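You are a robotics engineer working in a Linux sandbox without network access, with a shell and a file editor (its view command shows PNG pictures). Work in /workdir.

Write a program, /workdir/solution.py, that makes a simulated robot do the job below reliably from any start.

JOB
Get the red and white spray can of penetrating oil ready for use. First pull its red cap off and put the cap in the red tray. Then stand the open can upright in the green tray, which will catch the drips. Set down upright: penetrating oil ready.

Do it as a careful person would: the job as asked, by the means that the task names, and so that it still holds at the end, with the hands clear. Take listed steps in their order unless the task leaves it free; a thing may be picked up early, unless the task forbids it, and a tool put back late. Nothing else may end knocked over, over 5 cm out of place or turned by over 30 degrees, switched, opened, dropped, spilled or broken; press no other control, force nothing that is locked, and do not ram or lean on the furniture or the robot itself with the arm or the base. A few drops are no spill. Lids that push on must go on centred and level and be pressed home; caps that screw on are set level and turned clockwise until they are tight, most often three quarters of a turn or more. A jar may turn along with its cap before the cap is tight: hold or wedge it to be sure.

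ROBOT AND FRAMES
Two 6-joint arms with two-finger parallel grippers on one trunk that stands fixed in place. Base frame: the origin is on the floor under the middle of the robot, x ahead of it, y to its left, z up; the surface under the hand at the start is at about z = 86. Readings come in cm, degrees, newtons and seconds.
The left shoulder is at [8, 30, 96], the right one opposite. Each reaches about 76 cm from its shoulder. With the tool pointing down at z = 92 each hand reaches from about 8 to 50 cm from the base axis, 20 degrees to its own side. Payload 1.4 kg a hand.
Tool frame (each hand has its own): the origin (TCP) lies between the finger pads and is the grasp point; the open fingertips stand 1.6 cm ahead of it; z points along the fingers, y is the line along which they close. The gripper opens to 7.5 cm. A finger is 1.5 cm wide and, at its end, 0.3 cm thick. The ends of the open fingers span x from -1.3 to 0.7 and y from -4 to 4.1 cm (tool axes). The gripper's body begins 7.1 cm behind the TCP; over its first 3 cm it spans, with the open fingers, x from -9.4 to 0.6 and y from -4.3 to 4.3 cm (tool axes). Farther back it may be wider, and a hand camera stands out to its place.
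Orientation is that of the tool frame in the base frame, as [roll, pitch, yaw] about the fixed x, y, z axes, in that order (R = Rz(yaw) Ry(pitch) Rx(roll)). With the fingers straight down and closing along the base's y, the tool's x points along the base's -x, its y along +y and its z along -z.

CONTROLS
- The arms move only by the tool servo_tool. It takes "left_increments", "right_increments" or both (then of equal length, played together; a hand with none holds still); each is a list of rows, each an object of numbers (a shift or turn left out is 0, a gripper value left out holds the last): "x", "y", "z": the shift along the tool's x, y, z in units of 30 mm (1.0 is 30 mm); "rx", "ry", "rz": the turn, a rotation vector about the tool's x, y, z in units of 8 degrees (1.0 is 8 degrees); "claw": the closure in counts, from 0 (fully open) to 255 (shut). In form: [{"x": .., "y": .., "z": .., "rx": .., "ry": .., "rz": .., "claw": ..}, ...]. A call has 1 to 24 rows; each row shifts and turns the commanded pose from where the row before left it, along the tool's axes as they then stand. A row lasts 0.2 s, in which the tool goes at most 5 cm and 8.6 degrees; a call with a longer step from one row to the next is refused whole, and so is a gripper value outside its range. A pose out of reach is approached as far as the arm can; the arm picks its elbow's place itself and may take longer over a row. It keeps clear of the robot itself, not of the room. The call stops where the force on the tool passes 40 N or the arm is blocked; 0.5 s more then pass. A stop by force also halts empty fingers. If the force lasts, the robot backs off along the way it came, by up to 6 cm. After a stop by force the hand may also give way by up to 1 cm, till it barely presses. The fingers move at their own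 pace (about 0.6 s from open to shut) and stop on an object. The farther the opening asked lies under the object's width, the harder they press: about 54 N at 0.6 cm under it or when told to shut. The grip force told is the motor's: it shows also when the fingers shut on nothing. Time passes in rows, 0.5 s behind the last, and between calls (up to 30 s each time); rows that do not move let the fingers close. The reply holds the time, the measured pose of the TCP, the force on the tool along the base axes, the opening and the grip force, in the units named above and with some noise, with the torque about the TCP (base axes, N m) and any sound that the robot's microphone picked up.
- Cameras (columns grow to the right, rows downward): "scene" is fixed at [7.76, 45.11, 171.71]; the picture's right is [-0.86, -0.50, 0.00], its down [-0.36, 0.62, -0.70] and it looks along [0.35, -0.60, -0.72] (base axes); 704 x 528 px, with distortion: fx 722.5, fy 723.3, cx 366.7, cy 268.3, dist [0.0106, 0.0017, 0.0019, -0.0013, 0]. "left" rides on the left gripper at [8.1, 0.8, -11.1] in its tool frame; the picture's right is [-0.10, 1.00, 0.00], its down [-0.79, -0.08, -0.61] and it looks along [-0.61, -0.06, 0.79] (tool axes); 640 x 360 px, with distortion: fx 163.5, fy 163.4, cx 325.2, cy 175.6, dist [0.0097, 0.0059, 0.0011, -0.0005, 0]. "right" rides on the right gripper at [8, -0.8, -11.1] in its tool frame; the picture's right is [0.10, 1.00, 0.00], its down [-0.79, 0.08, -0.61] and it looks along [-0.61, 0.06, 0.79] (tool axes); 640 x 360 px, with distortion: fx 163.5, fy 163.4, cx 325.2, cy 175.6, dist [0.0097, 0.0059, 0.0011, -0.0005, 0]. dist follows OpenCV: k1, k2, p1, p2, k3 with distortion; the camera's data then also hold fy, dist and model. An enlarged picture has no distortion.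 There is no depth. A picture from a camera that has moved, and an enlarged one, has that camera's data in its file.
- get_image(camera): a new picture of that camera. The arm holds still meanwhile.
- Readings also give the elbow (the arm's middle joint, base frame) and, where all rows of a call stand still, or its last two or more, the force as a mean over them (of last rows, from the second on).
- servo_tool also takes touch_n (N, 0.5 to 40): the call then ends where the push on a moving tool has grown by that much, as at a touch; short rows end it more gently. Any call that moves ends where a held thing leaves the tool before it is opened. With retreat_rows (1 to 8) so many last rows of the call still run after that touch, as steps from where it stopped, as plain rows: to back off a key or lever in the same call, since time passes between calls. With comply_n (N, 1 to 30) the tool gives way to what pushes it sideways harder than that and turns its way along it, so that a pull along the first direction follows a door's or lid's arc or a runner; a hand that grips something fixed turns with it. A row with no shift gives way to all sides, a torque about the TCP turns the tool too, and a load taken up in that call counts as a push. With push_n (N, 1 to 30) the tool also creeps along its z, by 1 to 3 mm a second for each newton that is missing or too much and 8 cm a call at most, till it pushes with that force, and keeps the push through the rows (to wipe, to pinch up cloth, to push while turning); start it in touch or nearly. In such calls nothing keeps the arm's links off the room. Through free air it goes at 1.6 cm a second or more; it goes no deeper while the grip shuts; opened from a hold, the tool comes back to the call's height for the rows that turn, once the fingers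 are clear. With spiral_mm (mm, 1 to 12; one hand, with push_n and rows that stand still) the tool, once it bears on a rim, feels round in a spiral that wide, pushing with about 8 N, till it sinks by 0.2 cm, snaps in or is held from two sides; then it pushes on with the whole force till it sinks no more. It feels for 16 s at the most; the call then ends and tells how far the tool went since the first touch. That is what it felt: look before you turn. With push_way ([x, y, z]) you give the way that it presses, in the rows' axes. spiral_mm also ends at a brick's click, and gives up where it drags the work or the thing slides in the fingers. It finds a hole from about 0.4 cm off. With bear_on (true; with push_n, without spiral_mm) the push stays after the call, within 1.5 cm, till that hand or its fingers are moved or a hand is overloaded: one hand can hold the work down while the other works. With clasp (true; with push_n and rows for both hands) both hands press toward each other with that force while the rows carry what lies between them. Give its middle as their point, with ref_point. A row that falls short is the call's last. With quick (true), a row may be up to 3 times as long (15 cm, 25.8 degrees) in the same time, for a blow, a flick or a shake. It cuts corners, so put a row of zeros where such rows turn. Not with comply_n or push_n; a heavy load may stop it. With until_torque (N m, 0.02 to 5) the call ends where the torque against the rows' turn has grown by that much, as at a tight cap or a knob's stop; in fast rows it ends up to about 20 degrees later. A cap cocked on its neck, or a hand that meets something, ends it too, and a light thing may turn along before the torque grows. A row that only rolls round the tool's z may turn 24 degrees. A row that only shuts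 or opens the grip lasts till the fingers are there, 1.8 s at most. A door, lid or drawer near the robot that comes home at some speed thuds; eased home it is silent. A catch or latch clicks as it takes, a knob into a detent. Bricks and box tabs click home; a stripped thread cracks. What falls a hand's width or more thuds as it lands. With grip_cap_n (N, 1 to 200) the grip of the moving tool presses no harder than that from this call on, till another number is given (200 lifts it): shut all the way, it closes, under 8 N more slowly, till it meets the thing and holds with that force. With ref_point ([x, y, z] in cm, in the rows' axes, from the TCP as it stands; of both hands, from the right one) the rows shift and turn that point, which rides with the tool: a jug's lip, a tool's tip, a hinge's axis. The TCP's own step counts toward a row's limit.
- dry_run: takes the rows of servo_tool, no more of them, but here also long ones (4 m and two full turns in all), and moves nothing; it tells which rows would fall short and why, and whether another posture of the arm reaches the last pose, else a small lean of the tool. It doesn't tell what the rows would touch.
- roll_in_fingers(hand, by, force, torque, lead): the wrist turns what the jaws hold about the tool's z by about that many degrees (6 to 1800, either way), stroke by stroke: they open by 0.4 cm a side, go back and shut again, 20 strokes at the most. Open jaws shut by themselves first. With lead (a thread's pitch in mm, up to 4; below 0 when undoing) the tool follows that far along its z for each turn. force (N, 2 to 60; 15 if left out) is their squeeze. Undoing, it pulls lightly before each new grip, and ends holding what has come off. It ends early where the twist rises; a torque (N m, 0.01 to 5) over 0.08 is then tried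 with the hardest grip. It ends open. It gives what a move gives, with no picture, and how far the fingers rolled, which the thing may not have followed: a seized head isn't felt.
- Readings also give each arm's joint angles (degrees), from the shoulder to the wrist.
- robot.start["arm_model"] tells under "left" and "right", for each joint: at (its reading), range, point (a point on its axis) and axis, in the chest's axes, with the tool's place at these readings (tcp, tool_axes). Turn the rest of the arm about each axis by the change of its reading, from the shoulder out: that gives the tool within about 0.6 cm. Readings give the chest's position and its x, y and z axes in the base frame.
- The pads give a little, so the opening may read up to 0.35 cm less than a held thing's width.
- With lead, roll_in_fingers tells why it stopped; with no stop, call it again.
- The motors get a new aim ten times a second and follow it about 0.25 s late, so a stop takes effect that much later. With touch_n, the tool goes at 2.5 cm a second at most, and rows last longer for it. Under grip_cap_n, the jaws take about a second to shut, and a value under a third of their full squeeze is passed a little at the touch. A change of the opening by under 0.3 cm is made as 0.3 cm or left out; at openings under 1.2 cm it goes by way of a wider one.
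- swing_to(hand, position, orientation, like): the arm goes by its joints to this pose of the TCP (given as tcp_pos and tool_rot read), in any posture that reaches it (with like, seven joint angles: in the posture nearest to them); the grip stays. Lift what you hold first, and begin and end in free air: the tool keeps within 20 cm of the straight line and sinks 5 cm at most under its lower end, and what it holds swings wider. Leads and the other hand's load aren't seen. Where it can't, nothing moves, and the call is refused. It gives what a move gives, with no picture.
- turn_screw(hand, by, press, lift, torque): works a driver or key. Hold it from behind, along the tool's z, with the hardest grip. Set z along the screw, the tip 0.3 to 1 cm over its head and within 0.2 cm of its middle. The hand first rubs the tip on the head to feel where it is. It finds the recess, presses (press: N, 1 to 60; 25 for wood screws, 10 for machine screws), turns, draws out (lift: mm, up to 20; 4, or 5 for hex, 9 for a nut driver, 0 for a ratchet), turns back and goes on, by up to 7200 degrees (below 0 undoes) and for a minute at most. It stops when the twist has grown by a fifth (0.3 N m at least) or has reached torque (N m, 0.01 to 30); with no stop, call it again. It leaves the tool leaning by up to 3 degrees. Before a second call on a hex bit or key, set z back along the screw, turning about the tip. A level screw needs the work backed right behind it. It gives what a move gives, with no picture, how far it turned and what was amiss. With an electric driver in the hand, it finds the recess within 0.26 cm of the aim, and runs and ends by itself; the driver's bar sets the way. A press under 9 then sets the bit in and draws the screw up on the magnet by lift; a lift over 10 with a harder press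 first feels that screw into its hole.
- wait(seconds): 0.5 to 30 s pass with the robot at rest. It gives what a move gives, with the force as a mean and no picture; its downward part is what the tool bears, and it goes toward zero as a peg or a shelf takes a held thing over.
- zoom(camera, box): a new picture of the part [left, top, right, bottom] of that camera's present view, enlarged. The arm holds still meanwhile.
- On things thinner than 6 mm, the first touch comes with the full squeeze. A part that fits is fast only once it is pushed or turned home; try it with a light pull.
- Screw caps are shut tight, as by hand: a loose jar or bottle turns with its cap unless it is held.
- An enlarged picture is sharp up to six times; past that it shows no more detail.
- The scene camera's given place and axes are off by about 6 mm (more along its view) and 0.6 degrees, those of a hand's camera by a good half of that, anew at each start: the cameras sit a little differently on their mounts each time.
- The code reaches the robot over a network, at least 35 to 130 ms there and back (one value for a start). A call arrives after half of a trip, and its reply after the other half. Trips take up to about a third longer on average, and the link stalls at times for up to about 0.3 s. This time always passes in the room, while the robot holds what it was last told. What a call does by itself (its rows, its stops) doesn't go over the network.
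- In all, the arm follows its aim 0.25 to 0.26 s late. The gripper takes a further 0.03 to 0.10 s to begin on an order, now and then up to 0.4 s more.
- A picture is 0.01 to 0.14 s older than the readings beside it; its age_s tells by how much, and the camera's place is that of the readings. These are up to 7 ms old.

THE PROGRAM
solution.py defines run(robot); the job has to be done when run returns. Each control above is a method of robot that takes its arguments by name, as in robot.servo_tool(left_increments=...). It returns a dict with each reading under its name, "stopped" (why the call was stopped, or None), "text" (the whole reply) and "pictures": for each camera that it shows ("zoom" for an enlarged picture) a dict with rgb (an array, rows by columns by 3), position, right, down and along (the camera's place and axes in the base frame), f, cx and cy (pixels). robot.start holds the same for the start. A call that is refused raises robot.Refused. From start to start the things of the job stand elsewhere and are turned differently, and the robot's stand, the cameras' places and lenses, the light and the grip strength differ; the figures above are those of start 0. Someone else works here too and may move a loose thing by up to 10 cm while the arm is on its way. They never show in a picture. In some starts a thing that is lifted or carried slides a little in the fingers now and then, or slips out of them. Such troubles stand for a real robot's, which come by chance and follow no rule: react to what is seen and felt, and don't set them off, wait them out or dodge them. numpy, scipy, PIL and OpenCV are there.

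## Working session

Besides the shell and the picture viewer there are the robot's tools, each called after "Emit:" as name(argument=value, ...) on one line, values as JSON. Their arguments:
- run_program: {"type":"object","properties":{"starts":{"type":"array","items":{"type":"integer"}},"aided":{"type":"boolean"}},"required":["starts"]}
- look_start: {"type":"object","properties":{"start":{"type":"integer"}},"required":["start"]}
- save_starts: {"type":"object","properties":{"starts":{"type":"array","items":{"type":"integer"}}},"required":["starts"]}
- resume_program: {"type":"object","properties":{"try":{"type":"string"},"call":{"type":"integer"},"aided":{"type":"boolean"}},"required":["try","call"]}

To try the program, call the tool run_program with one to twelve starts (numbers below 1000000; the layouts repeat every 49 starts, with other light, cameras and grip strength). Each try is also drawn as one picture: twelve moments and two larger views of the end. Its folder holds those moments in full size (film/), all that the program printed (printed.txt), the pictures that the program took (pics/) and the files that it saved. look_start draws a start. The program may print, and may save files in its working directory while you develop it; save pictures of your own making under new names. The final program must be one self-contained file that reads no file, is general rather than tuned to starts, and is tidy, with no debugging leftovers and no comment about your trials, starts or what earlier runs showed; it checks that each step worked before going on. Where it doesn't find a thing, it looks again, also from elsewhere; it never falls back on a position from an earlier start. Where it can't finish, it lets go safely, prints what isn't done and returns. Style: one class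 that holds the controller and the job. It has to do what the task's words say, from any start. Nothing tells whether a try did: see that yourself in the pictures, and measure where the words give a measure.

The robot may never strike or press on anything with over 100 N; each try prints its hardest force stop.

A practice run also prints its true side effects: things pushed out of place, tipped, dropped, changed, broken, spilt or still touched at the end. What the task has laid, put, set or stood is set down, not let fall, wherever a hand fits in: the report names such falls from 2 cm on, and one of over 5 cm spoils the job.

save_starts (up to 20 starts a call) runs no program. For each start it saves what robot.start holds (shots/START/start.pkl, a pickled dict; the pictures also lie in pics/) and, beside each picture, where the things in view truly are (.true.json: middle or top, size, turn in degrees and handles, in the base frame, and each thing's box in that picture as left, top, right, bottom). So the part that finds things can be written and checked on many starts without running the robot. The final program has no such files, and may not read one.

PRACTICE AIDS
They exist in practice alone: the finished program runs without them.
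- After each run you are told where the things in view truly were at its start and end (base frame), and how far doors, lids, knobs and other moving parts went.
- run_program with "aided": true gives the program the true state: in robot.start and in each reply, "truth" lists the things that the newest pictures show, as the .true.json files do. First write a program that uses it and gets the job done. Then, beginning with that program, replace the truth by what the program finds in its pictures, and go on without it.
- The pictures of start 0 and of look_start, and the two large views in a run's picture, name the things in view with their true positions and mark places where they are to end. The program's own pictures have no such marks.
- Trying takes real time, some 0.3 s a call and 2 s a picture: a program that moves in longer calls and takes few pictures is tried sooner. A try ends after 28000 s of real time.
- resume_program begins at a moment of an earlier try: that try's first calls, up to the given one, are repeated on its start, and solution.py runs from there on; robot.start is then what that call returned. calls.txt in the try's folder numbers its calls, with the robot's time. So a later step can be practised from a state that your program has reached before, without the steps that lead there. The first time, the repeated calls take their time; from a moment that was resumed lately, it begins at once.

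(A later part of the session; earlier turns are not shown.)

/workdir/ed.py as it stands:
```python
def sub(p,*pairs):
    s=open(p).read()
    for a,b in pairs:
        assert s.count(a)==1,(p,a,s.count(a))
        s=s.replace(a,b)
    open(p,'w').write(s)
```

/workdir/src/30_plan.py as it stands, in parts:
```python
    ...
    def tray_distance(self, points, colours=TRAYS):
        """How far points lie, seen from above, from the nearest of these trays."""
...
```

```bash
cd /workdir && cat src/20_vision.py src/25_calib.py
```

```text
    # ------------------------------------------------------------------ pictures

    @staticmethod
    def project(view, points):
        """Pixels and depths of points given in the base frame."""
        local = (points - view['eye']) @ view['axes']
        depth = np.maximum(local[..., 2], 1.0)
        return local[..., :2] / depth[..., None] * view['f'] + view['centre'], depth

    @staticmethod
    def sample(image, pixels):
        """Values of an image at these pixels, zero outside it."""
        where = np.moveaxis(pixels[..., ::-1], -1, 0)
        if image.ndim == 2:
            return ndimage.map_coordinates(image, where, order=1)
        return np.stack([ndimage.map_coordinates(image[..., i], where, order=1)
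                         for i in range(image.shape[2])], -1)

    def make_view(self, picture, camera, about):
        """A picture without distortion, with colour maps judged against the bench near `about`."""
        rgb = picture['rgb']
        shown = np.ones(rgb.shape[:2], np.float32)
        f, cx, cy = picture['f'], picture['cx'], picture['cy']
        if 'dist' in picture:
            lens = np.array([[f, 0, cx], [0, picture['fy'], cy], [0, 0, 1]])
            ideal = np.array([[f, 0, cx], [0, f, cy], [0, 0, 1]])
            rgb, shown = (cv2.undistort(image, lens, np.array(picture['dist'], float), None, ideal)
                          for image in (rgb, shown))
        axes = np.column_stack([picture['right'], picture['down'], picture['along']])
        rgb = cv2.GaussianBlur(rgb.astype(np.float32), (0, 0), 0.6)
        view = {'camera': camera, 'rgb': rgb, 'f': f, 'centre': np.array([cx, cy]), 'axes': axes,
                'eye': picture['position'] + axes @ self.mount[camera],
                'shown': ndimage.minimum_filter(shown, 5, mode='constant')}
        view['level'] = np.eye(3) if camera == 'scene' else self.level(camera, self.heading(camera))
        log = np.log(rgb + 8)
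        tint = np.dstack([log[..., 1] - log[..., 0], log[..., 1] - log[..., 2], log[..., 1]])
        ground = self.grid(np.r_[about[:2], BENCH], 22, 1.0)
        seen = self.sample(tint, self.project(view, ground)[0])
        seen = seen[(seen[:, :2].sum(1) > 0.14) & (seen[:, 0] > 0.03) & (seen[:, 2] > 4.0)]
        if len(seen) > 100:
            self.bench_tint[camera] = np.median(seen, 0)
        a, b, light = np.moveaxis(tint - self.bench_tint[camera], -1, 0)
        view['red'] = np.clip((-a - 0.45) / 0.25, 0, 1) * np.clip((0.45 - b) / 0.15, 0, 1)
        view['green'] = np.clip((np.minimum(a, b) - 0.05) / 0.1, 0, 1)
        for colour in TRAYS:                            # the trays bear white labels
            view[colour] = np.maximum(view[colour], ndimage.binary_fill_holes(view[colour] > 0.9))
        view['bench'] = np.clip(1.8 - np.hypot(a, b) / 0.08, 0, 1) * (light > -0.42)
        paler = (-a - b) / self.bench_tint[camera][:2].sum()
        view['label'] = np.clip((rgb[..., 0] - 70) / 30, 0, 1) * np.clip((paler - 0.35) / 0.2, 0, 1)
        view['metal'] = view['label']
        return view

    # ------------------------------------------------------------------ finding things

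    @staticmethod
    def grid(centre, radius, step, heights=(0.0,)):
        """Points on a square grid within a radius of the centre, at these heights over it."""
        ticks = np.arange(-int(radius / step), int(radius / step) + 1) * step
        points = np.stack(np.meshgrid(ticks, ticks, heights), -1).reshape(-1, 3)
        return centre + points[np.hypot(points[:, 0], points[:, 1]) <= radius]

    @staticmethod
    def ring(radius, height, angles):
        """Points on level circles round the z axis; the angles are in radians."""
        return np.stack(np.broadcast_arrays(radius * np.cos(angles), radius * np.sin(angles),
                                            height), -1).reshape(-1, 3)

    def round_probes(self, kind, eye_height):
        """Points on and around a can or cap, x toward the camera, with the colours to expect."""
        front = np.radians([-45, -15, 15, 45])
        flanks = np.radians([-90, 90])

        def rings(radius, heights, angles):
            return self.ring(radius, np.array(heights, float)[:, None], angles)

        probes = []
        if kind != 'open can':
            foot = SEAM if kind == 'can' else 0.0
            far = 0.0 if eye_height < foot + CAP_HEIGHT else np.pi
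            above = rings(RADIUS, [foot + CAP_HEIGHT + 1.2], front + far)
            beside = rings(RADIUS + 1.2, foot + np.array([1, 2, 3, 4]), flanks)
            probes += [(rings(RADIUS, foot + np.array([0.9, 2.3, 3.7]), front), {'red': 1.0}),
                       (np.vstack([above, beside]), {'red': -0.7})]
        elif eye_height > CAN_TOP:
            dome = self.ring(2.3, 13.8, np.arange(8) * np.pi / 4)
            around = np.vstack([rings(RADIUS + 1.2, [11, 13], flanks), rings(RADIUS, [16.5], front + np.pi)])
            probes += [(dome, {'label': 0.9, 'red': -0.5, 'bench': -0.9}), (around, {'label': -0.7})]
        if kind == 'cap':
            probes.append((rings(RADIUS + 1.5, [0.0], front), {'red': -0.5}))
        else:
            probes += [(rings(RADIUS, [7, 9.5, 11.8], front),
                        {'label': 0.7, 'red': -0.7, 'bench': -0.7}),
                       (rings(RADIUS, [np.mean(BAND)], front), {'red': 0.6, 'bench': -0.4}),
                       (rings(RADIUS + 1.2, [1, 3, 5], flanks), {'label': -0.3})]
        return probes

    def tray_probes(self, colour, yaw, toward_eye):
        """Points inside and just outside a tray's outline, with the colours to expect."""
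        turn = self.yawed(yaw)
        ticks = np.linspace(-4.3, 4.3, 4)
        inside = np.stack(np.meshgrid(ticks, ticks, [0.3, 2.7]), -1).reshape(-1, 3) @ turn.T
        outside = []
        for quarter in range(4):
            wall = self.yawed(yaw + 90 * quarter)
            height = 0.0 if wall[:, 0] @ toward_eye > 0 else TRAY_RIM
            outside += [wall @ [6.8, along, height] for along in ticks]
        return [(inside, {colour: 1.0, 'bench': -1.0}), (np.array(outside), {colour: -1.0})]

    def search(self, view, kind, about, radius):
        """Yields the three likeliest places of a thing's foot on a grid, as (score, place, yaw)."""
        distance = np.linalg.norm(about - view['eye'])
        heights = [0.0] if view['camera'] == 'scene' else np.linspace(-0.12, 0.12, 7) * distance
        places = self.grid(about, radius, 0.7 if radius < 20 else 1.0, heights)
        toward = (view['eye'] - places) * [1, 1, 0]
        toward /= np.linalg.norm(toward, axis=1, keepdims=True) + 1e-9
        if kind in TRAYS:
            frames = np.eye(3)[None]
            trials = [(yaw, self.tray_probes(kind, yaw, view['eye'] - about))
                      for yaw in range(0, 90, 18)]
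        else:
            frames = np.stack([toward, np.cross(UP, toward), 0 * toward + UP], 1)
            trials = [(0, self.round_probes(kind, view['eye'][2] - about[2]))]
        scores = np.zeros((len(trials), len(places)))
        for score, (_, probes) in zip(scores, trials):
            for points, colours in probes:
                pixels = self.project(view, places[:, None] + points @ frames)[0]
                expected = sum(weight * view[name] for name, weight in colours.items())
                score += self.sample(expected, pixels).mean(1)
            score /= sum(max(0, *colours.values()) for _, colours in probes)
        merit = scores - 0.3 * np.linalg.norm(places - about, axis=1) / radius
        if kind == 'cap':                               # the red tray's corners look much like it
            merit[:, self.tray_distance(places, ('red',)) < 2.0] = -np.inf
        for _ in range(3):
            trial, top = np.unravel_index(np.argmax(merit), merit.shape)
            yield scores[trial, top], places[top], trials[trial][0]
            merit[:, np.linalg.norm(places - places[top], axis=1) < 2.0] = -np.inf

    @staticmethod
    def silhouette(points, eye):
        """The closed outline of a convex cloud of points as seen from the eye."""
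        ahead = points.mean(0) - eye
        ahead /= np.linalg.norm(ahead)
        across = np.linalg.svd(ahead[None])[2][1:]
        flat = (points - eye) @ across.T / ((points - eye) @ ahead)[:, None]
        order = cv2.convexHull(flat.astype(np.float32) * 1000, returnPoints=False).ravel()
        return points[np.r_[order, order[0]]]

    def outline(self, kind, eye):
        """A thing's visible edges in its own frame: a list of (polyline, inner point, colour)."""
        if kind in TRAYS:
            corners = [self.ring(0.5, np.array([[0.0], [TRAY_RIM]]), np.radians([0, 45, 90]) + i * np.pi / 2)
                       + np.r_[(TRAY - 0.5) * sign, 0]
                       for i, sign in enumerate([(1, 1), (-1, 1), (-1, -1), (1, -1)])]
            return [(self.silhouette(np.vstack(corners), eye), UP * TRAY_RIM / 2, kind)]
        if kind == 'lying cap':
            ends = self.ring(RADIUS, np.array([[-0.5], [0.5]]) * CAP_HEIGHT, np.arange(36) * np.pi / 18)
            return [(self.silhouette(ends[:, ::-1] + UP * RADIUS, eye), UP * RADIUS, 'red')]
        facing = np.arctan2(eye[1], eye[0])
        spread = np.arccos(min(RADIUS / np.hypot(eye[0], eye[1]), 0.95))
        near = facing + spread * np.linspace(-0.8, 0.8, 13)

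        def flanks(low, high, colour):
            return [(self.ring(RADIUS, np.array([low, high]), facing + sign * spread),
                     UP * (low + high) / 2, colour) for sign in (-1, 1)]

        def crest(profile, colour):
            shape = np.vstack([[RADIUS, 0.0], profile])
            round_ = facing + np.arange(36) * np.pi / 18
            rim = self.silhouette(self.ring(shape[:, :1], shape[:, 1:], round_), eye)[:-1]
            rim = np.roll(rim, -np.argmin(rim[:, 2]), 0)
            return rim[rim[:, 2] > 0], UP * (profile[0, 1] - 1.5), colour

        edges = []
        if kind != 'open can':
            foot = SEAM if kind == 'can' else 0.0
            top = foot + CAP_HEIGHT
            edges += flanks(foot + 0.3, top - 0.7, 'red')
            edges += [crest([RADIUS, top] - np.array([[0, 0.6], [0.18, 0.18], [0.6, 0]]), 'red'),
                      (self.ring(RADIUS, foot, near), self.ring(2.5, top - 2, facing)[0], 'red')]
        elif eye[2] > CAN_TOP:
            edges.append(crest(DOME, 'metal'))
        if kind != 'cap':
            middle = self.ring(2.5, 3.0, facing)[0]
            edges += flanks(BAND[0] + 0.1, BAND[1], 'red') + flanks(BAND[1], SEAM - 0.5, 'label')
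            edges.append((self.ring(RADIUS, BAND[0], near), middle, 'red'))
        return edges

    def edge_points(self, view, kind, place, turn, span):
        """Looks across the expected outline for the true one.

        Returns points of the outline in the thing's frame, the pixels at which they were found,
        the outward normals there, and how clear each edge is.
        """
        points, ahead, inner, colours = [], [], [], []
        for line, middle, colour in self.outline(kind, (view['eye'] - place) @ turn):
            run = np.r_[0, np.cumsum(np.linalg.norm(np.diff(line, axis=0), axis=1))]
            at = np.arange(0.1, run[-1] - 0.05, 0.7 if colour == 'label' else min(0.35, run[-1] / 6))
            for store, shift in ((points, 0.0), (ahead, 0.05)):
                store.append(np.column_stack([np.interp(at + shift, run, c) for c in line.T]))
            inner += [middle] * len(at)
            colours += [colour] * len(at)
        points, colours = np.vstack(points), np.array(colours)
        pixels, depth = self.project(view, place + points @ turn.T)
        along = self.project(view, place + np.vstack(ahead) @ turn.T)[0] - pixels
        normals = along[:, ::-1] * [1, -1] / (np.linalg.norm(along, axis=1, keepdims=True) + 1e-9)
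        outward = pixels - self.project(view, place + np.array(inner) @ turn.T)[0]
        normals *= np.sign((normals * outward).sum(1))[:, None]
        blur = 6                                        # half pixels on each side of an edge
        reach = int(2 * span * view['f'] / np.median(depth)) + 2
        offsets = np.arange(-reach - blur, reach + blur + 1) / 2
        lines = pixels[:, None] + offsets[:, None] * normals[:, None]
        member = np.zeros(lines.shape[:2])
        for colour in set(colours):
            member[colours == colour] = self.sample(view[colour], lines[colours == colour])
        drop = -ndimage.correlate1d(member, np.sign(np.arange(-blur, blur + 1)) / blur, axis=1)
        drop[:, :blur] = drop[:, -blur:] = 0
        best = np.argmax(drop * (1 - 0.5 * (offsets / offsets[-1]) ** 2), 1)
        rows = np.arange(len(points))
        window = np.clip(best[:, None] + np.arange(-blur, blur + 1), 0, len(offsets) - 1)
        patch = lines[rows[:, None], window]
        shades = self.sample(view['rgb'], patch)
        shades = np.where(np.isin(colours, ('label', 'metal'))[:, None, None], shades,
                          shades - shades.mean(2, keepdims=True))
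        first, last = shades[:, :2].mean(1), shades[:, -2:].mean(1)
        share = np.einsum('nkc,nc->nk', shades - last[:, None], first - last)
        share = np.clip(share / (((first - last) ** 2).sum(1)[:, None] + 1e-6), 0, 1)
        found = pixels + (offsets[best] + (share.sum(1) - blur - 0.5) / 2)[:, None] * normals
        shown = self.sample(view['shown'], patch).min(1) > 0.99
        trusted = shown & ((colours != 'label') | (span < 0.9))    # the print has edges of its own
        return points, found, normals, np.clip(drop[rows, best] * 2 - 0.5, 0, 1) * trusted

    def refine(self, view, thing, shift, tilt, yaw, spans):
        """Fits a thing's pose to the edges in a picture, and notes the share of them that fit.

        `shift`, `tilt` and `yaw` tell how far the given pose may be off, `spans` how far to look
        for the edges in each round. The scene camera is too far off to tell a thing's height.
        """
        kind = thing['kind']
        rise = 0.01 if view['camera'] == 'scene' else shift
        yaw = yaw if kind in (*TRAYS, 'lying cap') else 0.01
        spread = np.r_[shift, shift, rise, np.radians([tilt, tilt, yaw])]
        state = np.zeros(6)

        def pose(x):
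            return thing['place'] + x[:3], Rotation.from_rotvec(x[3:]).as_matrix() @ thing['turn']

        def misfit(x):
            place, turn = pose(x)
            return ((self.project(view, place + points @ turn.T)[0] - found) * normals).sum(1)

        for span in spans:
            points, found, normals, clear = self.edge_points(view, kind, *pose(state), span)
            per_cm = view['f'] / self.project(view, pose(state)[0])[1]
            noise = max(0.6, 0.2 * span * per_cm)
            for _ in range(5):
                error = misfit(state)
                slope = np.column_stack([(misfit(state + 1e-4 * e) - error) / 1e-4
                                         for e in np.eye(6)])
                weight = 0.3 * clear / (1 + (error / noise) ** 2) ** 2 / noise ** 2
                state = state - np.linalg.solve(
                    slope.T @ (weight[:, None] * slope) + np.diag(spread ** -2.0),
                    slope.T @ (weight * error) + state / spread ** 2)
        fitting = (clear > 0.3) & (np.abs(misfit(state)) < max(1.2, 0.15 * per_cm))
        return dict(thing, place=pose(state)[0], turn=pose(state)[1], seen=fitting.mean())

    def locate(self, view, kind, about, radius):
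        """Finds a thing within a radius of `about`; None if it isn't there."""
        tilt = 0.01 if view['camera'] == 'scene' else 3
        fits = []
        for score, place, yaw in self.search(view, kind, about, radius):
            guesses = [(kind, yaw)]
            if kind in TRAYS:
                guesses.append((kind, yaw + 90))
            if kind == 'cap':
                guesses += [('lying cap', axis) for axis in range(0, 180, 30)]
            for shape, angle in guesses:
                guess = {'kind': shape, 'place': place, 'turn': view['level'] @ self.yawed(angle)}
                fit = self.refine(view, guess, 3, tilt, 20, (1.5, 1.0, 0.6, 0.4))
                fits.append(dict(fit, score=score, sure=score + fit['seen'], camera=view['camera']))
        thing = max(fits, key=lambda fit: fit['sure'] - 0.3 * np.linalg.norm(fit['place'] - about) / radius)
        self.note(view, thing, thing['score'])  # DEBUG
        return thing if thing['score'] > 0.25 and thing['sure'] > 0.6 else None

    def follow(self, view, thing, shift, tilt):
        """Fits a thing again that should be close to where it was; None if it isn't there."""
        thing = self.refine(view, thing, shift, tilt, 4, (0.4 + shift, 0.5, 0.35))
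        self.note(view, thing, None)  # DEBUG
        return thing if thing['seen'] > 0.15 else None

    def redness(self, view, thing, heights):
        """The greatest share of red round the near side of a can or cap at one of these heights.

        It is NaN if one of the heights is out of the picture.
        """
        eye = (view['eye'] - thing['place']) @ thing['turn']
        angles = np.arctan2(eye[1], eye[0]) + np.linspace(-1.0, 1.0, 21)
        points = self.ring(RADIUS, np.array(heights)[:, None], angles).reshape(len(heights), -1, 3)
        pixels = self.project(view, thing['place'] + points @ thing['turn'].T)[0]
        shown = self.sample(view['shown'], pixels) > 0.99
        counts = np.where(shown.sum(1) > 6, shown.sum(1), np.nan)
        return np.max((self.sample(view['red'], pixels) * shown).sum(1) / counts)

    def shading(self, view, tray):
        """The brightness over the middle of a tray."""
        pixels = self.project(view, self.grid(tray['place'], 3.5, 0.25, [TRAY_RIM]))[0]
        return np.log(self.sample(view['rgb'], pixels).sum(1) + 20)

    def mount_offset(self, view, tcp, tool):
        """How far a hand camera sits off its given place, judged by the open fingertips."""
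        grey = view['rgb'].mean(2)
        rays, tips = [], []
        for sign in (1, -1):
            corners = tcp + (FINGER_END * [1, sign, 1]) @ tool.T
            tips.append(corners[0])
            pixels = self.project(view, corners)[0]
            pattern = np.full((50, 50), 200, np.uint8)
            for face, shade in (([0, 3, 4, 5], 110), ([0, 1, 2, 3], 30)):
                polygon = np.int32((pixels[face] - pixels[0] + [25, 14]) * 16)
                cv2.fillPoly(pattern, [polygon], shade, cv2.LINE_AA, 4)
            left, top = np.int32(pixels[0]) - [55, 44]
            fit = cv2.matchTemplate(grey[top:top + 110, left:left + 110], np.float32(pattern),
                                    cv2.TM_CCOEFF_NORMED)
            if fit.max() < 0.8:
                return None
            row, column = np.unravel_index(np.argmax(fit), fit.shape)
            rays.append(([left + 25 + column, top + 14 + row] - view['centre']) / view['f'])
        system = np.vstack([np.column_stack([np.eye(2), -ray]) for ray in rays])
        local = (np.array(tips) - view['eye']) @ view['axes']
        wanted = (local[:, :2] - local[:, 2:] * rays).ravel()
        offset = np.linalg.lstsq(system, wanted, rcond=None)[0]
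        misfit = np.abs(system @ offset - wanted).max()
        return offset if misfit < 0.12 and np.linalg.norm(offset) < 2.0 else None
```

```bash
cd /workdir && cat src/30_plan.py
```

```text
    # ------------------------------------------------------------------ planning

    @staticmethod
    def slack(hand, position, tool):
        """Degrees left to the nearest joint limit at this pose; below zero it is out of reach."""
        upper, lower, link = 26.4, 25.23, 7.4
        x, y, z = np.moveaxis(tool, -1, 0)
        wrist = position - 16.64 * z - 4.38 * x - [6, 30 * SIDE[hand], 96]
        out = np.hypot(wrist[..., 0], wrist[..., 1])
        radial = wrist * [1, 1, 0] / out[..., None]
        swing = np.arcsin(np.clip((z * np.cross(UP, radial)).sum(-1), -1, 1))
        dip = np.arctan2(-z[..., 2], (z * radial).sum(-1))
        u, v = out - 2 - link * np.cos(dip), wrist[..., 2] + link * np.sin(dip)
        bend = np.arccos(np.clip((u * u + v * v - upper ** 2 - lower ** 2) / (2 * upper * lower), -1, 1))
        shoulder = np.arctan2(u, v) - np.arctan2(lower * np.sin(bend), upper + lower * np.cos(bend))
        unrolled = -np.sin(dip)[..., None] * radial - np.cos(dip)[..., None] * UP
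        roll = np.arctan2((y * unrolled).sum(-1), (x * unrolled).sum(-1))
        swing, dip, bend, shoulder, roll = np.degrees(np.broadcast_arrays(swing, dip, bend, shoulder, roll))
        return np.min([4 * (upper + lower - np.hypot(u, v)), 2 * (80 - abs(swing)), 118 - abs(roll),
                       88 - abs(dip + 76.2 - shoulder - bend), 156 - bend, shoulder + 88], 0)

    def tray_distance(self, points, colours=TRAYS):
        """How far points lie, seen from above, from the nearest of these trays."""
        distances = []
        for colour in colours:
            tray = self.known[colour]
            beyond = np.abs((points - tray['place']) @ tray['turn'])[..., :2] - TRAY.max()
            distances.append(np.linalg.norm(np.maximum(beyond, 0), axis=-1))
        return np.min(distances, 0)

    def camera_room(self, position, tool, run_up=0.0):
        """The room between the trays and a hand's camera, which hangs under the level hand."""
        corner = position + tool @ CAMERA_CORNER
        back = tool[..., 2] * [1, 1, 0]
        beside = np.minimum(self.tray_distance(corner), self.tray_distance(corner - run_up * back))
        return np.maximum(beside - 1.8, 1.6 * (corner[..., 2] - BENCH - TRAY_RIM))

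    def map_bench(self, view):
        """Maps how far each spot lies inside the bench's edge, and where it isn't seen to be free."""
        can, ticks = self.known['can']['place'], np.arange(-50.0, 51.0)
        ground = MIDDLE + np.stack(np.meshgrid(ticks, ticks, [0.0]), -1)[:, :, 0]
        bare = self.sample(view['bench'], self.project(view, ground)[0]) > 0.4
        hidden = self.tray_distance(ground) < 1.0
        sure = ndimage.binary_opening(bare, iterations=3) | (self.tray_distance(ground) == 0)
        top = np.zeros(bare.shape, np.uint8)
        cv2.fillConvexPoly(top, cv2.convexHull(np.int32(np.argwhere(sure)[:, ::-1])), 1)
        for height in np.arange(0, CAN_TOP + 1):
            sight = ground + (view['eye'] - ground) * height / (view['eye'][2] - BENCH)
            hidden |= self.apart(sight, can) < RADIUS + 1
            if height <= TRAY_RIM:
                hidden |= self.tray_distance(sight) < 1.0
        doubtful = ndimage.binary_opening((top > 0) & ~bare & ~hidden, np.ones((2, 2)))
        self.inside_edge = ndimage.distance_transform_edt(top)
        self.clutter = ndimage.uniform_filter(doubtful.astype(float), 9)

    def on_map(self, layer, points):
        return self.sample(layer, (points - MIDDLE)[..., :2] + 50)

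    def rate(self, hand, foot, headings, pitch, height):
        """How well a hand can take or leave a thing at this place from each of these headings."""
        tool, ahead = self.tool_axes(headings, pitch), self.forward(headings)
        grip = foot + UP * height
        slack = np.min([self.slack(hand, grip - back * ahead + up * UP, tool) + back / 2
                        for back, up in ((0, 0), (0, 5), (12, 5))], 0)
        room = self.camera_room(grip, tool, 4.0)
        if hand == 'left':
            can = self.known['can']['place'] - grip
            nearest = np.clip(ahead @ can, -30, -6)[:, None] * ahead
            room = np.minimum(room, self.apart(can, nearest) - 9)
        sight = np.min([self.tray_distance(foot - back * ahead) for back in (3, 6, 9)], 0)
        score = np.minimum(np.minimum(slack / 20, room / 3.5), 1) - np.interp(sight, [1, 3], [0.6, 0])
        score -= sum(np.interp(np.abs(headings - tried), [0, 20], [0.2, 0]) for tried in self.failed[hand])
        return score - 0.3 * self.on_map(self.clutter, grip + tool @ CAMERA_CORNER)

    def best_heading(self, hand, foot, pitch, height, wish):
        """The best heading for a hand at this place, and its score; near `wish`, all else equal."""
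        headings = -SIDE[hand] * np.arange(-50.0, 126.0, 5.0)
        scores = self.rate(hand, foot, headings, pitch, height) - 0.003 * np.abs(headings - wish)
        return headings[np.argmax(scores)], scores.max()

    def plan_pull(self, foot, pitch, height):
        """Where the can should stand, and how the hands should face, to pull the cap off."""
        spots = np.vstack([foot, self.grid(np.array([48.0, 4.0, foot[2]]), 22, 1.5)])
        shift = np.linalg.norm(spots - foot, axis=1)
        room = np.minimum(self.tray_distance(spots) - RADIUS, self.on_map(self.inside_edge, spots) - RADIUS)
        cost = 0.2 + 0.004 * shift + 0.6 * self.on_map(self.clutter, spots)
        room[0], cost[0] = np.inf, 0.0
        headings = np.arange(65.0, 121.0, 4.0)[:, None]
        right = self.tool_axes(headings, pitch)
        grip = spots + UP * height
        comfort = np.minimum(self.slack('right', grip, right) / 15, room / 3.5)
        comfort = np.minimum(comfort, self.camera_room(grip, right) / 3.5)
        cost = cost + 0.3 * self.on_map(self.clutter, grip + right @ CAMERA_CORNER)
        best = {'score': -np.inf}
        for apart, left_pitch in ((180, 35), (180, 27), (170, 35), (170, 27), (160, 27)):
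            left = self.tool_axes(headings - apart, left_pitch)
            cap = spots + UP * (SEAM + CAP_GRIP)
            slack = np.min([self.slack('left', cap + lift * UP - back * self.forward(headings - apart), left)
                            for back, lift in ((0, 0), (0, 6), (10, 4))], 0)
            score = np.minimum(np.minimum(comfort, slack / 15), 1) - cost
            score -= 0.02 * (180 - apart) + 0.005 * (35 - left_pitch)
            i, j = np.unravel_index(np.argmax(score), score.shape)
            if score[i, j] > best['score']:
                best = {'score': score[i, j], 'spot': spots[j], 'stay': j == 0, 'right': headings[i, 0],
                        'left': headings[i, 0] - apart, 'left pitch': left_pitch}
        return best
```

```bash
cd /workdir && cat src/40_job.py
```

```text
    # ------------------------------------------------------------------ looking

    def look(self, camera, about=MIDDLE):
        picture = self.robot.get_image(camera=camera)['pictures'][camera]
        return self.make_view(picture, camera, about)

    def calibrate(self, hand):
        """Raises the hand and finds out from its fingertips where its camera really sits."""
        self.go(hand, self.pose(hand)[0] + 9 * UP)
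        for heading, pitch in ((0.0, 15.0), (-25.0, 5.0), (20.0, 0.0)):
            self.go(hand, np.array([36.0, 30.0 * SIDE[hand], 112.0]),
                    self.tool_axes(heading * SIDE[hand], pitch))
            picture = self.robot.zoom(camera=hand, box=[205, 110, 445, 245])['pictures']['zoom']
            offset = self.mount_offset(self.make_view(picture, hand, MIDDLE), *self.pose(hand))
            self.log(f'mount {hand} {offset}')  # DEBUG
            if offset is not None:
                self.mount[hand] = offset
                break
        self.park(hand)

    def find(self, scene, kinds, enough):
        """Searches the whole bench for things, with the hand cameras too if need be."""
        found = {kind: self.locate(scene, kind, MIDDLE, 45) for kind in kinds}
        doubtful = [kind for kind in kinds if not found[kind] or found[kind]['sure'] < enough]
        for hand in ('right', 'left'):
            if not doubtful:
                break
            self.go(hand, np.array([29.0, 24.0 * SIDE[hand], 107.0]),
                    self.tool_axes(-35.0 * SIDE[hand], 50.0))
            view = self.look(hand)
            self.park(hand)
            for kind in doubtful.copy():
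                thing = self.locate(view, kind, MIDDLE, 45)
                if thing and thing['sure'] > 1.2 and abs(thing['place'][2] - BENCH) < 3.5:
                    doubtful.remove(kind)
                    if not found[kind] or self.apart(thing['place'], found[kind]['place']) > 5:
                        found[kind] = dict(thing, place=np.r_[thing['place'][:2], BENCH])
        return found

    def survey(self):
        """With the hands parked, finds all things anew and sees how far the job has got."""
        scene = self.look('scene')
        kind = 'can' if self.capped else 'open can'
        found = self.find(scene, (kind, *TRAYS), 0.85)
        if not all(found.values()):
            raise RuntimeError('the can or a tray is not in sight')
        can = found.pop(kind)
        self.known = dict(found, can=can)
        self.map_bench(scene)
        self.can_stood = self.apart(can['place'], found['green']['place']) < 4
        if not self.cap_stowed and can['camera'] == 'scene':
            redness = self.redness(scene, can, SEAM + np.array([1.0, 2.5, 4.0]))
            if redness < 0.15 or redness > 0.4:
                self.capped = redness > 0.4
        if self.capped or self.empty_tray is None:
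            self.empty_tray = self.shading(scene, found['red'])
        if not self.capped and not (self.cap_stowed and self.red_tray_filled(scene)):
            cap = self.find(scene, ('cap',), 1.2)['cap']
            if cap and cap['score'] > 0.55 and self.tray_distance(cap['place'], ('red',)) > 1:
                self.known['cap'], self.cap_stowed = cap, False
            elif self.red_tray_filled(scene):
                self.cap_stowed = True
        self.log(f'survey capped {self.capped} stowed {self.cap_stowed} stood {self.can_stood} {can["place"] - found["green"]["place"]}')  # DEBUG

    def red_tray_filled(self, scene):
        self.log(f'filled {np.std(self.shading(scene, self.known["red"]) - self.empty_tray):.2f}')  # DEBUG
        return np.std(self.shading(scene, self.known['red']) - self.empty_tray) > 0.13

    def glance(self):
        """Brings the trays and the held can up to date, as far as the scene camera shows them."""
        scene = self.look('scene')
        for colour in TRAYS:
            before = self.known[colour]
            tray = self.locate(scene, colour, np.r_[before['place'][:2], BENCH], 14)
            if tray and tray['score'] > 0.45 and tray['seen'] > 0.35:
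                moved = np.linalg.norm(tray['place'] - before['place']) > 0.8
                self.known[colour] = tray if moved or tray['seen'] > 0.75 else before
        if self.held['right']:
            foot = self.in_hand('right')['place']
            can = self.locate(scene, 'can' if self.capped else 'open can', foot - self.skew['right'], 6)
            if can and can['seen'] > 0.3:
                self.skew['right'] = foot - can['place']
            self.known['can']['place'] = foot - self.skew['right']
        return scene

    def in_hand(self, hand):
        """The thing in this hand, where the hand's readings have it."""
        position, tool = self.pose(hand)
        held = self.held[hand]
        return dict(held, place=position + tool @ held['place'], turn=tool @ held['turn'])

    def note_grip(self, hand, thing):
        position, tool = self.pose(hand)
        self.held[hand] = dict(thing, place=(thing['place'] - position) @ tool,
                               turn=tool.T @ thing['turn'])

    def check_grip(self, hand):
        """Looks whether the load still sits well in the fingers, and notes how; returns the view."""
        before = self.in_hand(hand)
        view = self.look(hand, before['place'])
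        thing = self.follow(view, before, 0.6, 3)
        if hand == 'left' and (thing is None or thing['seen'] < 0.4):
            thing = self.follow(view, before, 1.4, 10)
        marks = [0.9, 1.2] if hand == 'right' else [1.5, 2.5]
        self.log(f'grip {hand}: ' + (f'red {self.redness(view, thing, marks):.2f} moved {(thing["place"] - before["place"]) @ self.yawed(self.heading(hand))}' if thing else 'none'))  # DEBUG
        if thing is None or self.redness(view, thing, marks) < 0.65:
            if hand == 'right':                         # the can may hang as low as the bench
                lowest = np.r_[before['place'][:2], BENCH + self.skew[hand][2]]
                self.note_grip(hand, dict(before, place=lowest))
            raise RuntimeError(f'the load has slid in the {hand} hand')
        if np.linalg.norm(thing['place'] - before['place']) > 0.4:
            self.note_grip(hand, thing)
        return view

    # ------------------------------------------------------------------ taking and putting

    def take(self, hand, kind, place, heading, pitch, height, force):
        """Closes in on a standing thing, looking after each step, and shuts the fingers on it."""
        def goal(thing, back, up):
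            tool = self.tool_axes(0.0, max(pitch, min(pitch + 1.8 * up, 25.0)))
            if kind == 'cap':                           # from above, as it is no higher than a tray
                back, up = 0.65 * back, up + 0.55 * back
            return thing['place'] + thing['turn'] @ [-back - SHORT, 0, height + up], thing['turn'] @ tool

        self.failed[hand].append(heading)
        expected = {'place': place, 'turn': self.level(hand, heading) @ self.yawed(heading)}
        self.travel(hand, *goal(expected, 16 if hand == 'right' else 13, 5.5))
        if hand == 'right':
            room = self.camera_room(*goal(expected, 0, 0), 4.0)
            self.glance()
            if self.camera_room(*goal(expected, 0, 0), 4.0) < min(room - 1, 1.5):
                raise RuntimeError('a tray has been moved into the way')
        thing = self.locate(self.look(hand, place), kind, place, 14)
        if thing is None or self.apart(thing['place'], place) > 4.5:
            raise RuntimeError(f'the {kind} is not where it was')
        swing = heading
        if thing['kind'] == 'lying cap':                # it is taken along its axis
            swing = 180 * (thing['turn'][:, 0] @ self.forward(heading) < 0)
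        thing['turn'] = thing['turn'] @ self.yawed(swing)
        if thing['turn'][:, 0] @ self.forward(heading) < 0.85:
            raise RuntimeError('the cap does not lie as it seemed to')
        for back, up, slop in ((7, 2.8, 1.5), (4, 0.5, 0.6), (2.2, 0, 0.3), (0.9, 0, 0.3), (0, 0, 0.4)):
            for _ in range(3):
                if not self.move(hand, *goal(thing, back, up), speed=6):
                    raise RuntimeError(f'the way to the {kind} is blocked')
                view = self.look(hand, thing['place'])
                thing = self.follow(view, thing, 0.25 + back / 12, 0.6 + back / 5)
                if thing is None or self.redness(view, thing, [0.9, 1.2, SEAM + 1.5]) < 0.45:
                    raise RuntimeError(f'the {kind} has been moved')
                error = (goal(thing, back, up)[0] - self.pose(hand)[0]) @ thing['turn']
                self.log(f'stage {back} error {error}')  # DEBUG
                if (np.abs(error) < slop + np.array([back / 3, 0, back / 4 + 0.15])).all():
                    break
        self.aim[hand] = self.pose(hand)
        if not self.shut_hand(hand, force):
            raise RuntimeError(f'the fingers missed the {kind}')
        self.failed[hand].clear()
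        self.upright[hand] = thing['turn'][:, 2] @ self.yawed(self.heading(hand))
        self.skew[hand] = thing['place'] - np.r_[place[:2], BENCH]
        self.note_grip(hand, dict(thing, kind='open can' if kind == 'can' else thing['kind']))
        self.held[hand]['place'][1] = self.held[hand]['turn'][1, 2] * -height   # the fingers centre it

    def grip_pitch(self, hand):
        return np.degrees(np.arcsin(-self.held[hand]['turn'][2, 2]))

    def hold_at(self, hand, foot, heading, lean=0.0):
        """The tool's pose that has the held thing at this place, upright or leaning forward."""
        held = self.held[hand]
        tool = self.tool_axes(0.0, self.grip_pitch(hand))
        righting = Rotation.align_vectors([self.upright[hand]], [tool @ held['turn'][:, 2]])[0]
        facing = Rotation.from_euler('yz', [lean, heading], degrees=True)
        tool = (facing * righting).as_matrix() @ tool
        return foot - tool @ held['place'], tool

    def set_down(self, hand, foot, heading, lean=0.0):
        """Lowers the held thing till it stands. False if it came down on a rim or the like."""
        self.sink(hand, *self.hold_at(hand, foot, heading, lean))
        self.log(f'set down error {self.in_hand(hand)["place"] - foot}')  # DEBUG
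        load = self.in_hand(hand)
        tipped = load['kind'] == 'cap' and self.redness(self.look(hand, foot), load, [CAP_HEIGHT + 1]) > 0.5
        if load['kind'] == 'cap': self.log('tipped ' + ' '.join(f'{self.redness(self.last, load, [CAP_HEIGHT + h]):.2f}' for h in (-.3, .2, .5, 1, 1.5)))  # DEBUG
        if load['place'][2] < foot[2] + 1.6 and not tipped:
            return True
        self.go(hand, *self.hold_at(hand, foot + HOVER * UP, heading, lean), speed=5)
        self.check_grip(hand)
        return False

    def carry_can(self, foot, heading):
        """Carries the can in short legs, clear of the trays' rims, to hover over a place."""
        skew = self.skew['right']
        start, facing = self.in_hand('right')['place'] - skew, self.heading('right')
        legs = int(max(self.apart(foot, start) / 9, abs(heading - facing) / 25)) + 1
        for share in np.linspace(0, 1, legs + 1)[int(start[2] > BENCH + TRAY_RIM + 0.8):]:
            place = np.r_[(start + share * (foot - start))[:2], BENCH + HOVER] + skew
            self.go('right', *self.hold_at('right', place, facing + share * (heading - facing)),
                    0.8, speed=8)
            self.check_grip('right')

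    def put_aside(self, hand):
        """Stands the load, by feel, on the nearest free spot of the bench."""
        skew, heading = self.skew[hand], self.heading(hand)
        foot = self.in_hand(hand)['place'] - skew
        spots = self.grid(np.r_[foot[:2], BENCH], 20, 1.0)
        room = np.minimum(self.tray_distance(spots), self.on_map(self.inside_edge, spots) + 1) - RADIUS
        grips, tool = self.hold_at(hand, spots, heading)
        room = np.min([room, self.camera_room(grips, tool) + 1, self.slack(hand, grips, tool) / 5], 0)
        if hand == 'left':
            can = self.known['can']['place']
            away = (foot - can) * [1, 1, 0] - 2 * self.forward(heading)
            room = np.minimum(room, (spots - can) @ away / np.linalg.norm(away) - 11)
        distance = self.apart(spots, foot)
        cost = distance + np.interp(room, [-9, 1, 3.5], [105, 4, 0]) + 20 * self.on_map(self.clutter, spots)
        spot = spots[np.argmin(cost)]
        if distance[np.argmin(cost)] > 1.5:
            for place in (foot, spot):
                place = np.r_[place[:2], max(foot[2], BENCH + HOVER)]
                self.go(hand, *self.hold_at(hand, place + skew, heading), 0.8, speed=8)
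            self.go(hand, *self.hold_at(hand, spot + skew + 1.5 * UP, heading), speed=5)
        self.sink(hand, *self.hold_at(hand, spot + skew, heading))

    def let_go(self):
        """Sets down what the hands hold and parks them."""
        for hand in SIDE:
            if self.held[hand] and self.gripping(hand) and (hand == 'right' or not self.capped):
                self.put_aside(hand)
            if self.held[hand] and hand == 'right':
                self.known['can']['place'] = self.in_hand(hand)['place'] - self.skew[hand]
            if self.pose(hand)[0][0] > 28 or self.now[hand + '_finger_gap'] < 7:
                self.withdraw(hand)
                self.park(hand)

    # ------------------------------------------------------------------ the job

    def hold_can(self):
        """Takes the can with the right hand and stands it where both hands reach it well."""
        foot = self.known['can']['place']
        options = []
        for pitch, height in CAN_GRIPS:
            plan = self.plan_pull(foot, pitch, height)
            heading, score = self.best_heading('right', foot, pitch, height, plan['right'])
            direct = self.rate('right', foot, np.array([plan['right']]), pitch, height)[0]
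            if plan['stay'] and direct > 0.35:
                heading, score = plan['right'], direct + 0.4
            options.append((min(plan['score'], score) + 0.2 * score - 0.04 * pitch,
                            heading, pitch, height))
        _, heading, pitch, height = max(options)
        self.take('right', 'can', foot, heading, pitch, height, FIRM)
        self.glance()
        plan = self.plan_pull(self.known['can']['place'], pitch, height)
        self.log(f'plan {pitch} {height} pick {heading} ' + ' '.join(f'{k} {np.round(v * 1.0, 2)}' for k, v in plan.items()))  # DEBUG
        if not plan['stay'] or abs(heading - plan['right']) > 7:
            self.carry_can(plan['spot'], plan['right'])
            if not self.set_down('right', plan['spot'] + self.skew['right'], plan['right']):
                raise RuntimeError('the can came down on something')
            self.check_grip('right')
            self.glance()
        return plan['left'], plan['left pitch']

    def pull_cap(self, heading, pitch):
        """Pulls the cap straight up, harder step by step, and holds the can down to match."""
        stand = self.pose('right')
        for _ in range(3):
            self.strain('right', stand, -1.0)
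        self.take('left', 'can', self.known['can']['place'], heading, pitch, SEAM + CAP_GRIP, self.squeeze)
        self.squeeze += 8                               # should the fingers slip off
        can, grip = self.in_hand('left'), self.pose('left')
        self.note_grip('left', dict(can, kind='cap', place=can['place'] + SEAM * can['turn'][:, 2]))
        for step in range(20):
            if self.now['right_contact_force'][2] + self.now['left_contact_force'][2] < 4:
                self.strain('right', stand, -1.3)
            self.strain('left', grip, 1.0)
            can_rise = max(self.pose('right')[0][2] - stand[0][2], 0)
            if self.pose('left')[0][2] - grip[0][2] - can_rise > 1.8:
                break
        else:
            raise RuntimeError('the cap did not come off')
        self.log(f'pulled in {step + 1} steps')  # DEBUG
        self.capped = False
        self.go('left', grip[0] + 5.5 * UP, grip[1], 0.8, speed=5)
        self.shut_hand('left', LIGHT)
        self.relax('right')
        self.check_grip('left')
        self.go('left', grip[0] + 5.5 * UP - 11 * self.forward(heading), grip[1], speed=8)

    def fetch_cap(self):
        """Takes the loose cap from the bench with the left hand."""
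        cap = self.known.get('cap')
        if cap is None:
            raise RuntimeError('the cap is not in sight')
        headings = np.arange(-150.0, 100.0, 5.0)
        if cap['kind'] == 'lying cap':
            axis = np.degrees(np.arctan2(cap['turn'][1, 0], cap['turn'][0, 0]))
            headings = (axis + np.array([0.0, 180.0]) + 180) % 360 - 180
        fingers = [cap['place'] + 4.3 * self.forward(headings + side) for side in (-115, -80, 80, 115)]
        room = 2 * self.tray_distance(np.array(fingers)).min(0) - 1
        scores = {pitch: np.minimum(self.rate('left', cap['place'], headings, pitch, CAP_GRIP), room)
                  - 0.001 * np.abs(headings + 40) - 0.005 * pitch for pitch in (42.0, 55.0, 68.0)}
        pitch = max(scores, key=lambda option: scores[option].max())
        self.log(f'fetch {cap["kind"]} pitch {pitch} heading {headings[np.argmax(scores[pitch])]} score {scores[pitch].max():.2f}')  # DEBUG
        if scores[pitch].max() < -1.1:
            raise RuntimeError('the cap lies where the hand cannot take it')
        self.take('left', 'cap', cap['place'], headings[np.argmax(scores[pitch])], pitch, CAP_GRIP, LIGHT)
        self.go('left', self.pose('left')[0] + 6 * UP, speed=6)
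        self.check_grip('left')

    def lower_cap(self):
        """Brings the cap over the red tray, as the hand's camera sees both, and sets it down.

        False if the tray was not where it seemed to be.
        """
        place = self.known['red']['place']
        pitch = np.clip(self.grip_pitch('left'), 32, 40)
        lean = pitch - self.grip_pitch('left')
        low_side = RADIUS * abs(np.sin(np.radians(lean))) * UP
        heading, score = self.best_heading('left', place, pitch, CAP_GRIP, self.heading('left'))
        self.log(f'put left {score:.2f} at {heading}')  # DEBUG
        before = place + low_side + (HOVER + 0.8) * UP - 5 * self.forward(heading)
        self.travel('left', *self.hold_at('left', before, heading, lean))
        self.failed['left'].append(heading)
        tray = self.locate(self.check_grip('left'), 'red', place, 14)
        if tray is None or tray['sure'] < 0.9:
            return False
        if self.apart(tray['place'], place) > 4.5:
            self.known['red'] = dict(tray, place=np.r_[(tray['place'] - self.skew['left'])[:2], BENCH])
            return False
        self.upright['left'] = tray['turn'][:, 2] @ self.yawed(heading)
        self.go('left', *self.hold_at('left', tray['place'] + low_side + HOVER * UP, heading, lean), speed=6)
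        tray = self.follow(self.check_grip('left'), tray, 0.5, 1.5)
        if tray is None:
            return False
        bench = np.r_[tray['place'][:2], (tray['place'][2] + BENCH + self.skew['left'][2]) / 2]
        return self.set_down('left', bench + low_side + TRAY_FLOOR * UP, heading, lean)

    def stow_cap(self):
        """Leaves the cap in the red tray."""
        start = self.pose('left')
        for _ in range(5):
            self.glance()
            if self.lower_cap():
                break
            self.log('SETBACK again')  # DEBUG
            self.travel('left', *start)
        else:
            raise RuntimeError('the cap does not get into the red tray')
        self.withdraw('left')
        self.park('left')
        self.cap_stowed = True
        if not self.red_tray_filled(self.glance()):
            raise RuntimeError('the cap is not seen in the red tray')

    def fetch_can(self):
        """Takes the open can with the right hand."""
        foot = self.known['can']['place']
        options = []
        for pitch, height in CAN_GRIPS:
            heading, score = self.best_heading('right', foot, pitch, height, 40)
            options.append((score - 0.05 * pitch, heading, pitch, height))
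        self.take('right', 'open can', foot, *max(options)[1:], FIRM)
        self.glance()

    def stand_can(self):
        """Centres the can over the green tray, as the scene camera sees both, and sets it down."""
        grip = self.grip_pitch('right'), np.linalg.norm(self.held['right']['place'])
        for _ in range(6):
            tray = self.known['green']['place']
            heading, score = self.best_heading('right', tray, *grip, self.heading('right'))
            self.log(f'put right {score:.2f} at {heading}')  # DEBUG
            self.carry_can(tray, heading)
            self.glance()
            floor = np.r_[self.known['green']['place'][:2], BENCH + TRAY_FLOOR]
            if (self.apart(floor, self.known['can']['place']) < 0.7
                    and self.set_down('right', floor + self.skew['right'], heading)):
                break
        else:
            raise RuntimeError('the can does not get into the green tray')
        self.withdraw('right')
        self.park('right')

    def work(self):
        """Does the steps that the last survey showed to be still open."""
        if not self.cap_stowed:
            if self.capped:
                self.pull_cap(*self.hold_can())
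            else:
                self.fetch_cap()
            self.stow_cap()
        if not self.can_stood:
            if not self.held['right']:
                self.fetch_can()
            self.stand_can()

    def run(self):
        for hand in SIDE:
            self.calibrate(hand)
        for attempts_left in range(ATTEMPTS, -1, -1):
            try:
                self.let_go()
                self.survey()
                if self.cap_stowed and self.can_stood or not attempts_left:
                    break
                self.work()
            except (RuntimeError, self.robot.Refused) as setback:
                print(f'Setback: {setback}.')
                self.log(f'SETBACK {setback}')  # DEBUG
        undone = [text for text, done in (('the cap is still on the can', not self.capped),
                                          ('the cap is not in the red tray', self.cap_stowed),
                                          ('the can does not stand in the green tray', self.can_stood))
                  if not done]
        print(f'Not done: {"; ".join(undone)}.' if undone else 'Penetrating oil ready.')


def run(robot):
    OilCanJob(robot).run()
```

```bash
cd /workdir && cat src/90_dev.py sm.py ed.py
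```

```text
import pickle, traceback
np.set_printoptions(precision=2, suppress=True, linewidth=200)


class Dev(OilCanJob):
    def __init__(self, robot):
        super().__init__(robot)
        self.pics, self.lines = [], []
        self.calls = 0

    def log(self, text):
        self.lines.append(f'{self.now["time"]:6.1f} {text}')

    def note(self, view, thing, score):
        kind, place, turn, seen = thing['kind'], thing['place'], thing['turn'], thing['seen']
        entry = self.pics[view['index']]
        entry['fits'].append((kind, {'place': place, 'turn': turn, 'seen': seen, 'score': score}))
        name = {'can': 'penetrating oil can', 'open can': 'penetrating oil can', 'cap': 'lid', 'lying cap': 'lid', 'red': 'red reject tray', 'green': 'green pass tray'}[kind]
        true = [t for t in entry['truth'] or [] if t['name'] == name]
        err = place - (np.array(true[0]['centre']) - [0, 0, true[0]['size'][2] / 2]) if true else ''
        err = f'{err} tilt {true[0].get("tilt")}' if true and true[0].get('tilt') else err
        self.log(f'  #{view["index"]} {view["camera"]} {kind} {place} up {np.degrees(turn[:2, 2]).round(1)} seen {seen:.2f} score {score if score is None else round(score, 2)} err {err}')

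    def make_view(self, picture, camera, about):
        view = super().make_view(picture, camera, about)
        view['index'] = len(self.pics); self.last = view
        self.pics.append(dict(pic=picture, cam=camera, tag=f'{self.now["time"]:.0f}s', truth=self.robot.truth, mount=self.mount[camera], about=about, fits=[],
                              read={k: v for k, v in self.now.items() if k not in ('pictures', 'truth')}))
        return view

    def send(self, hand, rows, **options):
        result = super().send(hand, rows, **options)
        L = self.now
        extra = [l for l in L['text'].split('\n') if l and not l.startswith(('time', 'left_', 'right_', 'chest', 'left joints', 'right joints'))]
        p, R = self.pose(hand)
        aim = getattr(self, 'wanted', None); self.wanted = None
        lead = f'L{self.aim[hand][0] - p} ' if self.held[hand] else ''
        self.log(f'c{self.robot.count} {hand[0]} {p} h{self.heading(hand):.0f} p{-np.degrees(np.arcsin(R[2, 2])):.0f} r{np.degrees(np.arcsin(R[2, 1])):.0f} ' + (f'e{p - aim} ' if aim is not None else '')
                 + lead + f'F{np.array(L[hand + "_contact_force"]).round(0)} gap {L[hand + "_finger_gap"]} g{L[hand + "_grasp_force"]:.0f} {options.get("push_n", "")} {str(extra)[:260] if extra else ""}')
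        return result

    def move(self, hand, position, *a, **k):
        self.wanted = position
        return super().move(hand, position, *a, **k)


class Spy:
    def __init__(self, robot):
        self.inner, self.truth, self.count = robot, None, 0

    def __getattr__(self, name):
        value = getattr(self.inner, name)
        if name in ('start', 'Refused'):
            return value

        def call(**k):
            reply = value(**k)
            self.count += 1
            self.truth = reply.get('truth')
            return reply
        return call


def run(robot):
    job = Dev(Spy(robot))
    try:
        job.run()
    except Exception:
        job.log(traceback.format_exc()); print("CRASH", traceback.format_exc()[-200:])
    pickle.dump(job.pics, open('log.pkl', 'wb'))
    open('log.txt', 'w').write('\n'.join(job.lines) + '\n')
# sm.py RUNPREFIX : one-line summaries
import sys,glob,re,pickle,numpy as np
for d in sorted(glob.glob(f'runs/{sys.argv[1]}_*'),key=lambda d:int(d.split('start')[1])):
    try: L=open(d+'/log.txt').read().split('\n')
    except: print(d,'no log'); continue
    g=lambda p:[m.group(1) for l in L for m in [re.search(p,l)] if m]
    print(d[5:], 't',L[-2][:6].strip(),'steps',g(r'pulled in (\d+)'),'sd',g(r'set down error (.*)'),'tip',g('tipped (.*)'),'fill',g(r'filled (.*)'),'fin',g(r'survey.*(\[.*)')[-1:], 'reach',len(g('(out of reach)')),'over',len(g('(travel over)')),g('SETBACK (.*)') or '')
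def sub(p,*pairs):
    s=open(p).read()
    for a,b in pairs:
        assert s.count(a)==1,(p,a,s.count(a))
        s=s.replace(a,b)
    open(p,'w').write(s)
```

```bash
cd /workdir && mv src/95_trouble.py . && python - <<'E'
from ed import sub
sub('src/40_job.py',("if cap and cap['score'] > 0.55 and self.tray_distance(cap['place'], ('red',)) > 1:","if cap and cap['sure'] > 1.25 and self.tray_distance(cap['place'], ('red',)) > 1:"))
E
cp -r src src_v3 && ./build.sh && cat t_cap.py | head -40
```

```text
1125 solution.py
from t_loc import *
def f(run):
    L=pickle.load(open(run+'/log.pkl','rb')); out=[]; prev=None
    for i,e in enumerate(L):
        R=e['read']
        if e['cam']!='scene' or not(R['left_tcp_pos'][0]<28 and R['right_tcp_pos'][0]<28): continue
        lid=T(e,'cap')[0]
        if lid is not None and lid[2]>95: continue
        key=str(None if lid is None else lid.round())
        if key==prev: continue
        prev=key
        J=new(); v=J.make_view(e['pic'],'scene',G['MIDDLE']); J.known['red']=J.locate(v,'red',G['MIDDLE'],45)
        c=J.locate(v,'cap',G['MIDDLE'],45)
        state='none' if lid is None else 'in' if J.tray_distance(lid,('red',))==0 else 'loose'
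        out.append((state,f"{run[5:]}:{i} "+('-' if c is None else f"{c['kind'][0]} sc{c['score']:.2f} se{c['seen']:.2f} td{J.tray_distance(c['place'],('red',)):.0f}"+(f" e{J.apart(c['place'],lid):.1f}" if state=='loose' else ''))))
    return out
if __name__=='__main__':
    res=sum(Pool(2).map(f,sorted(glob.glob('runs/02[13-6]*')+glob.glob('runs/017_start14'))),[])
    for s in('loose','none','in'): print(s,'; '.join(x[1] for x in res if x[0]==s))
```

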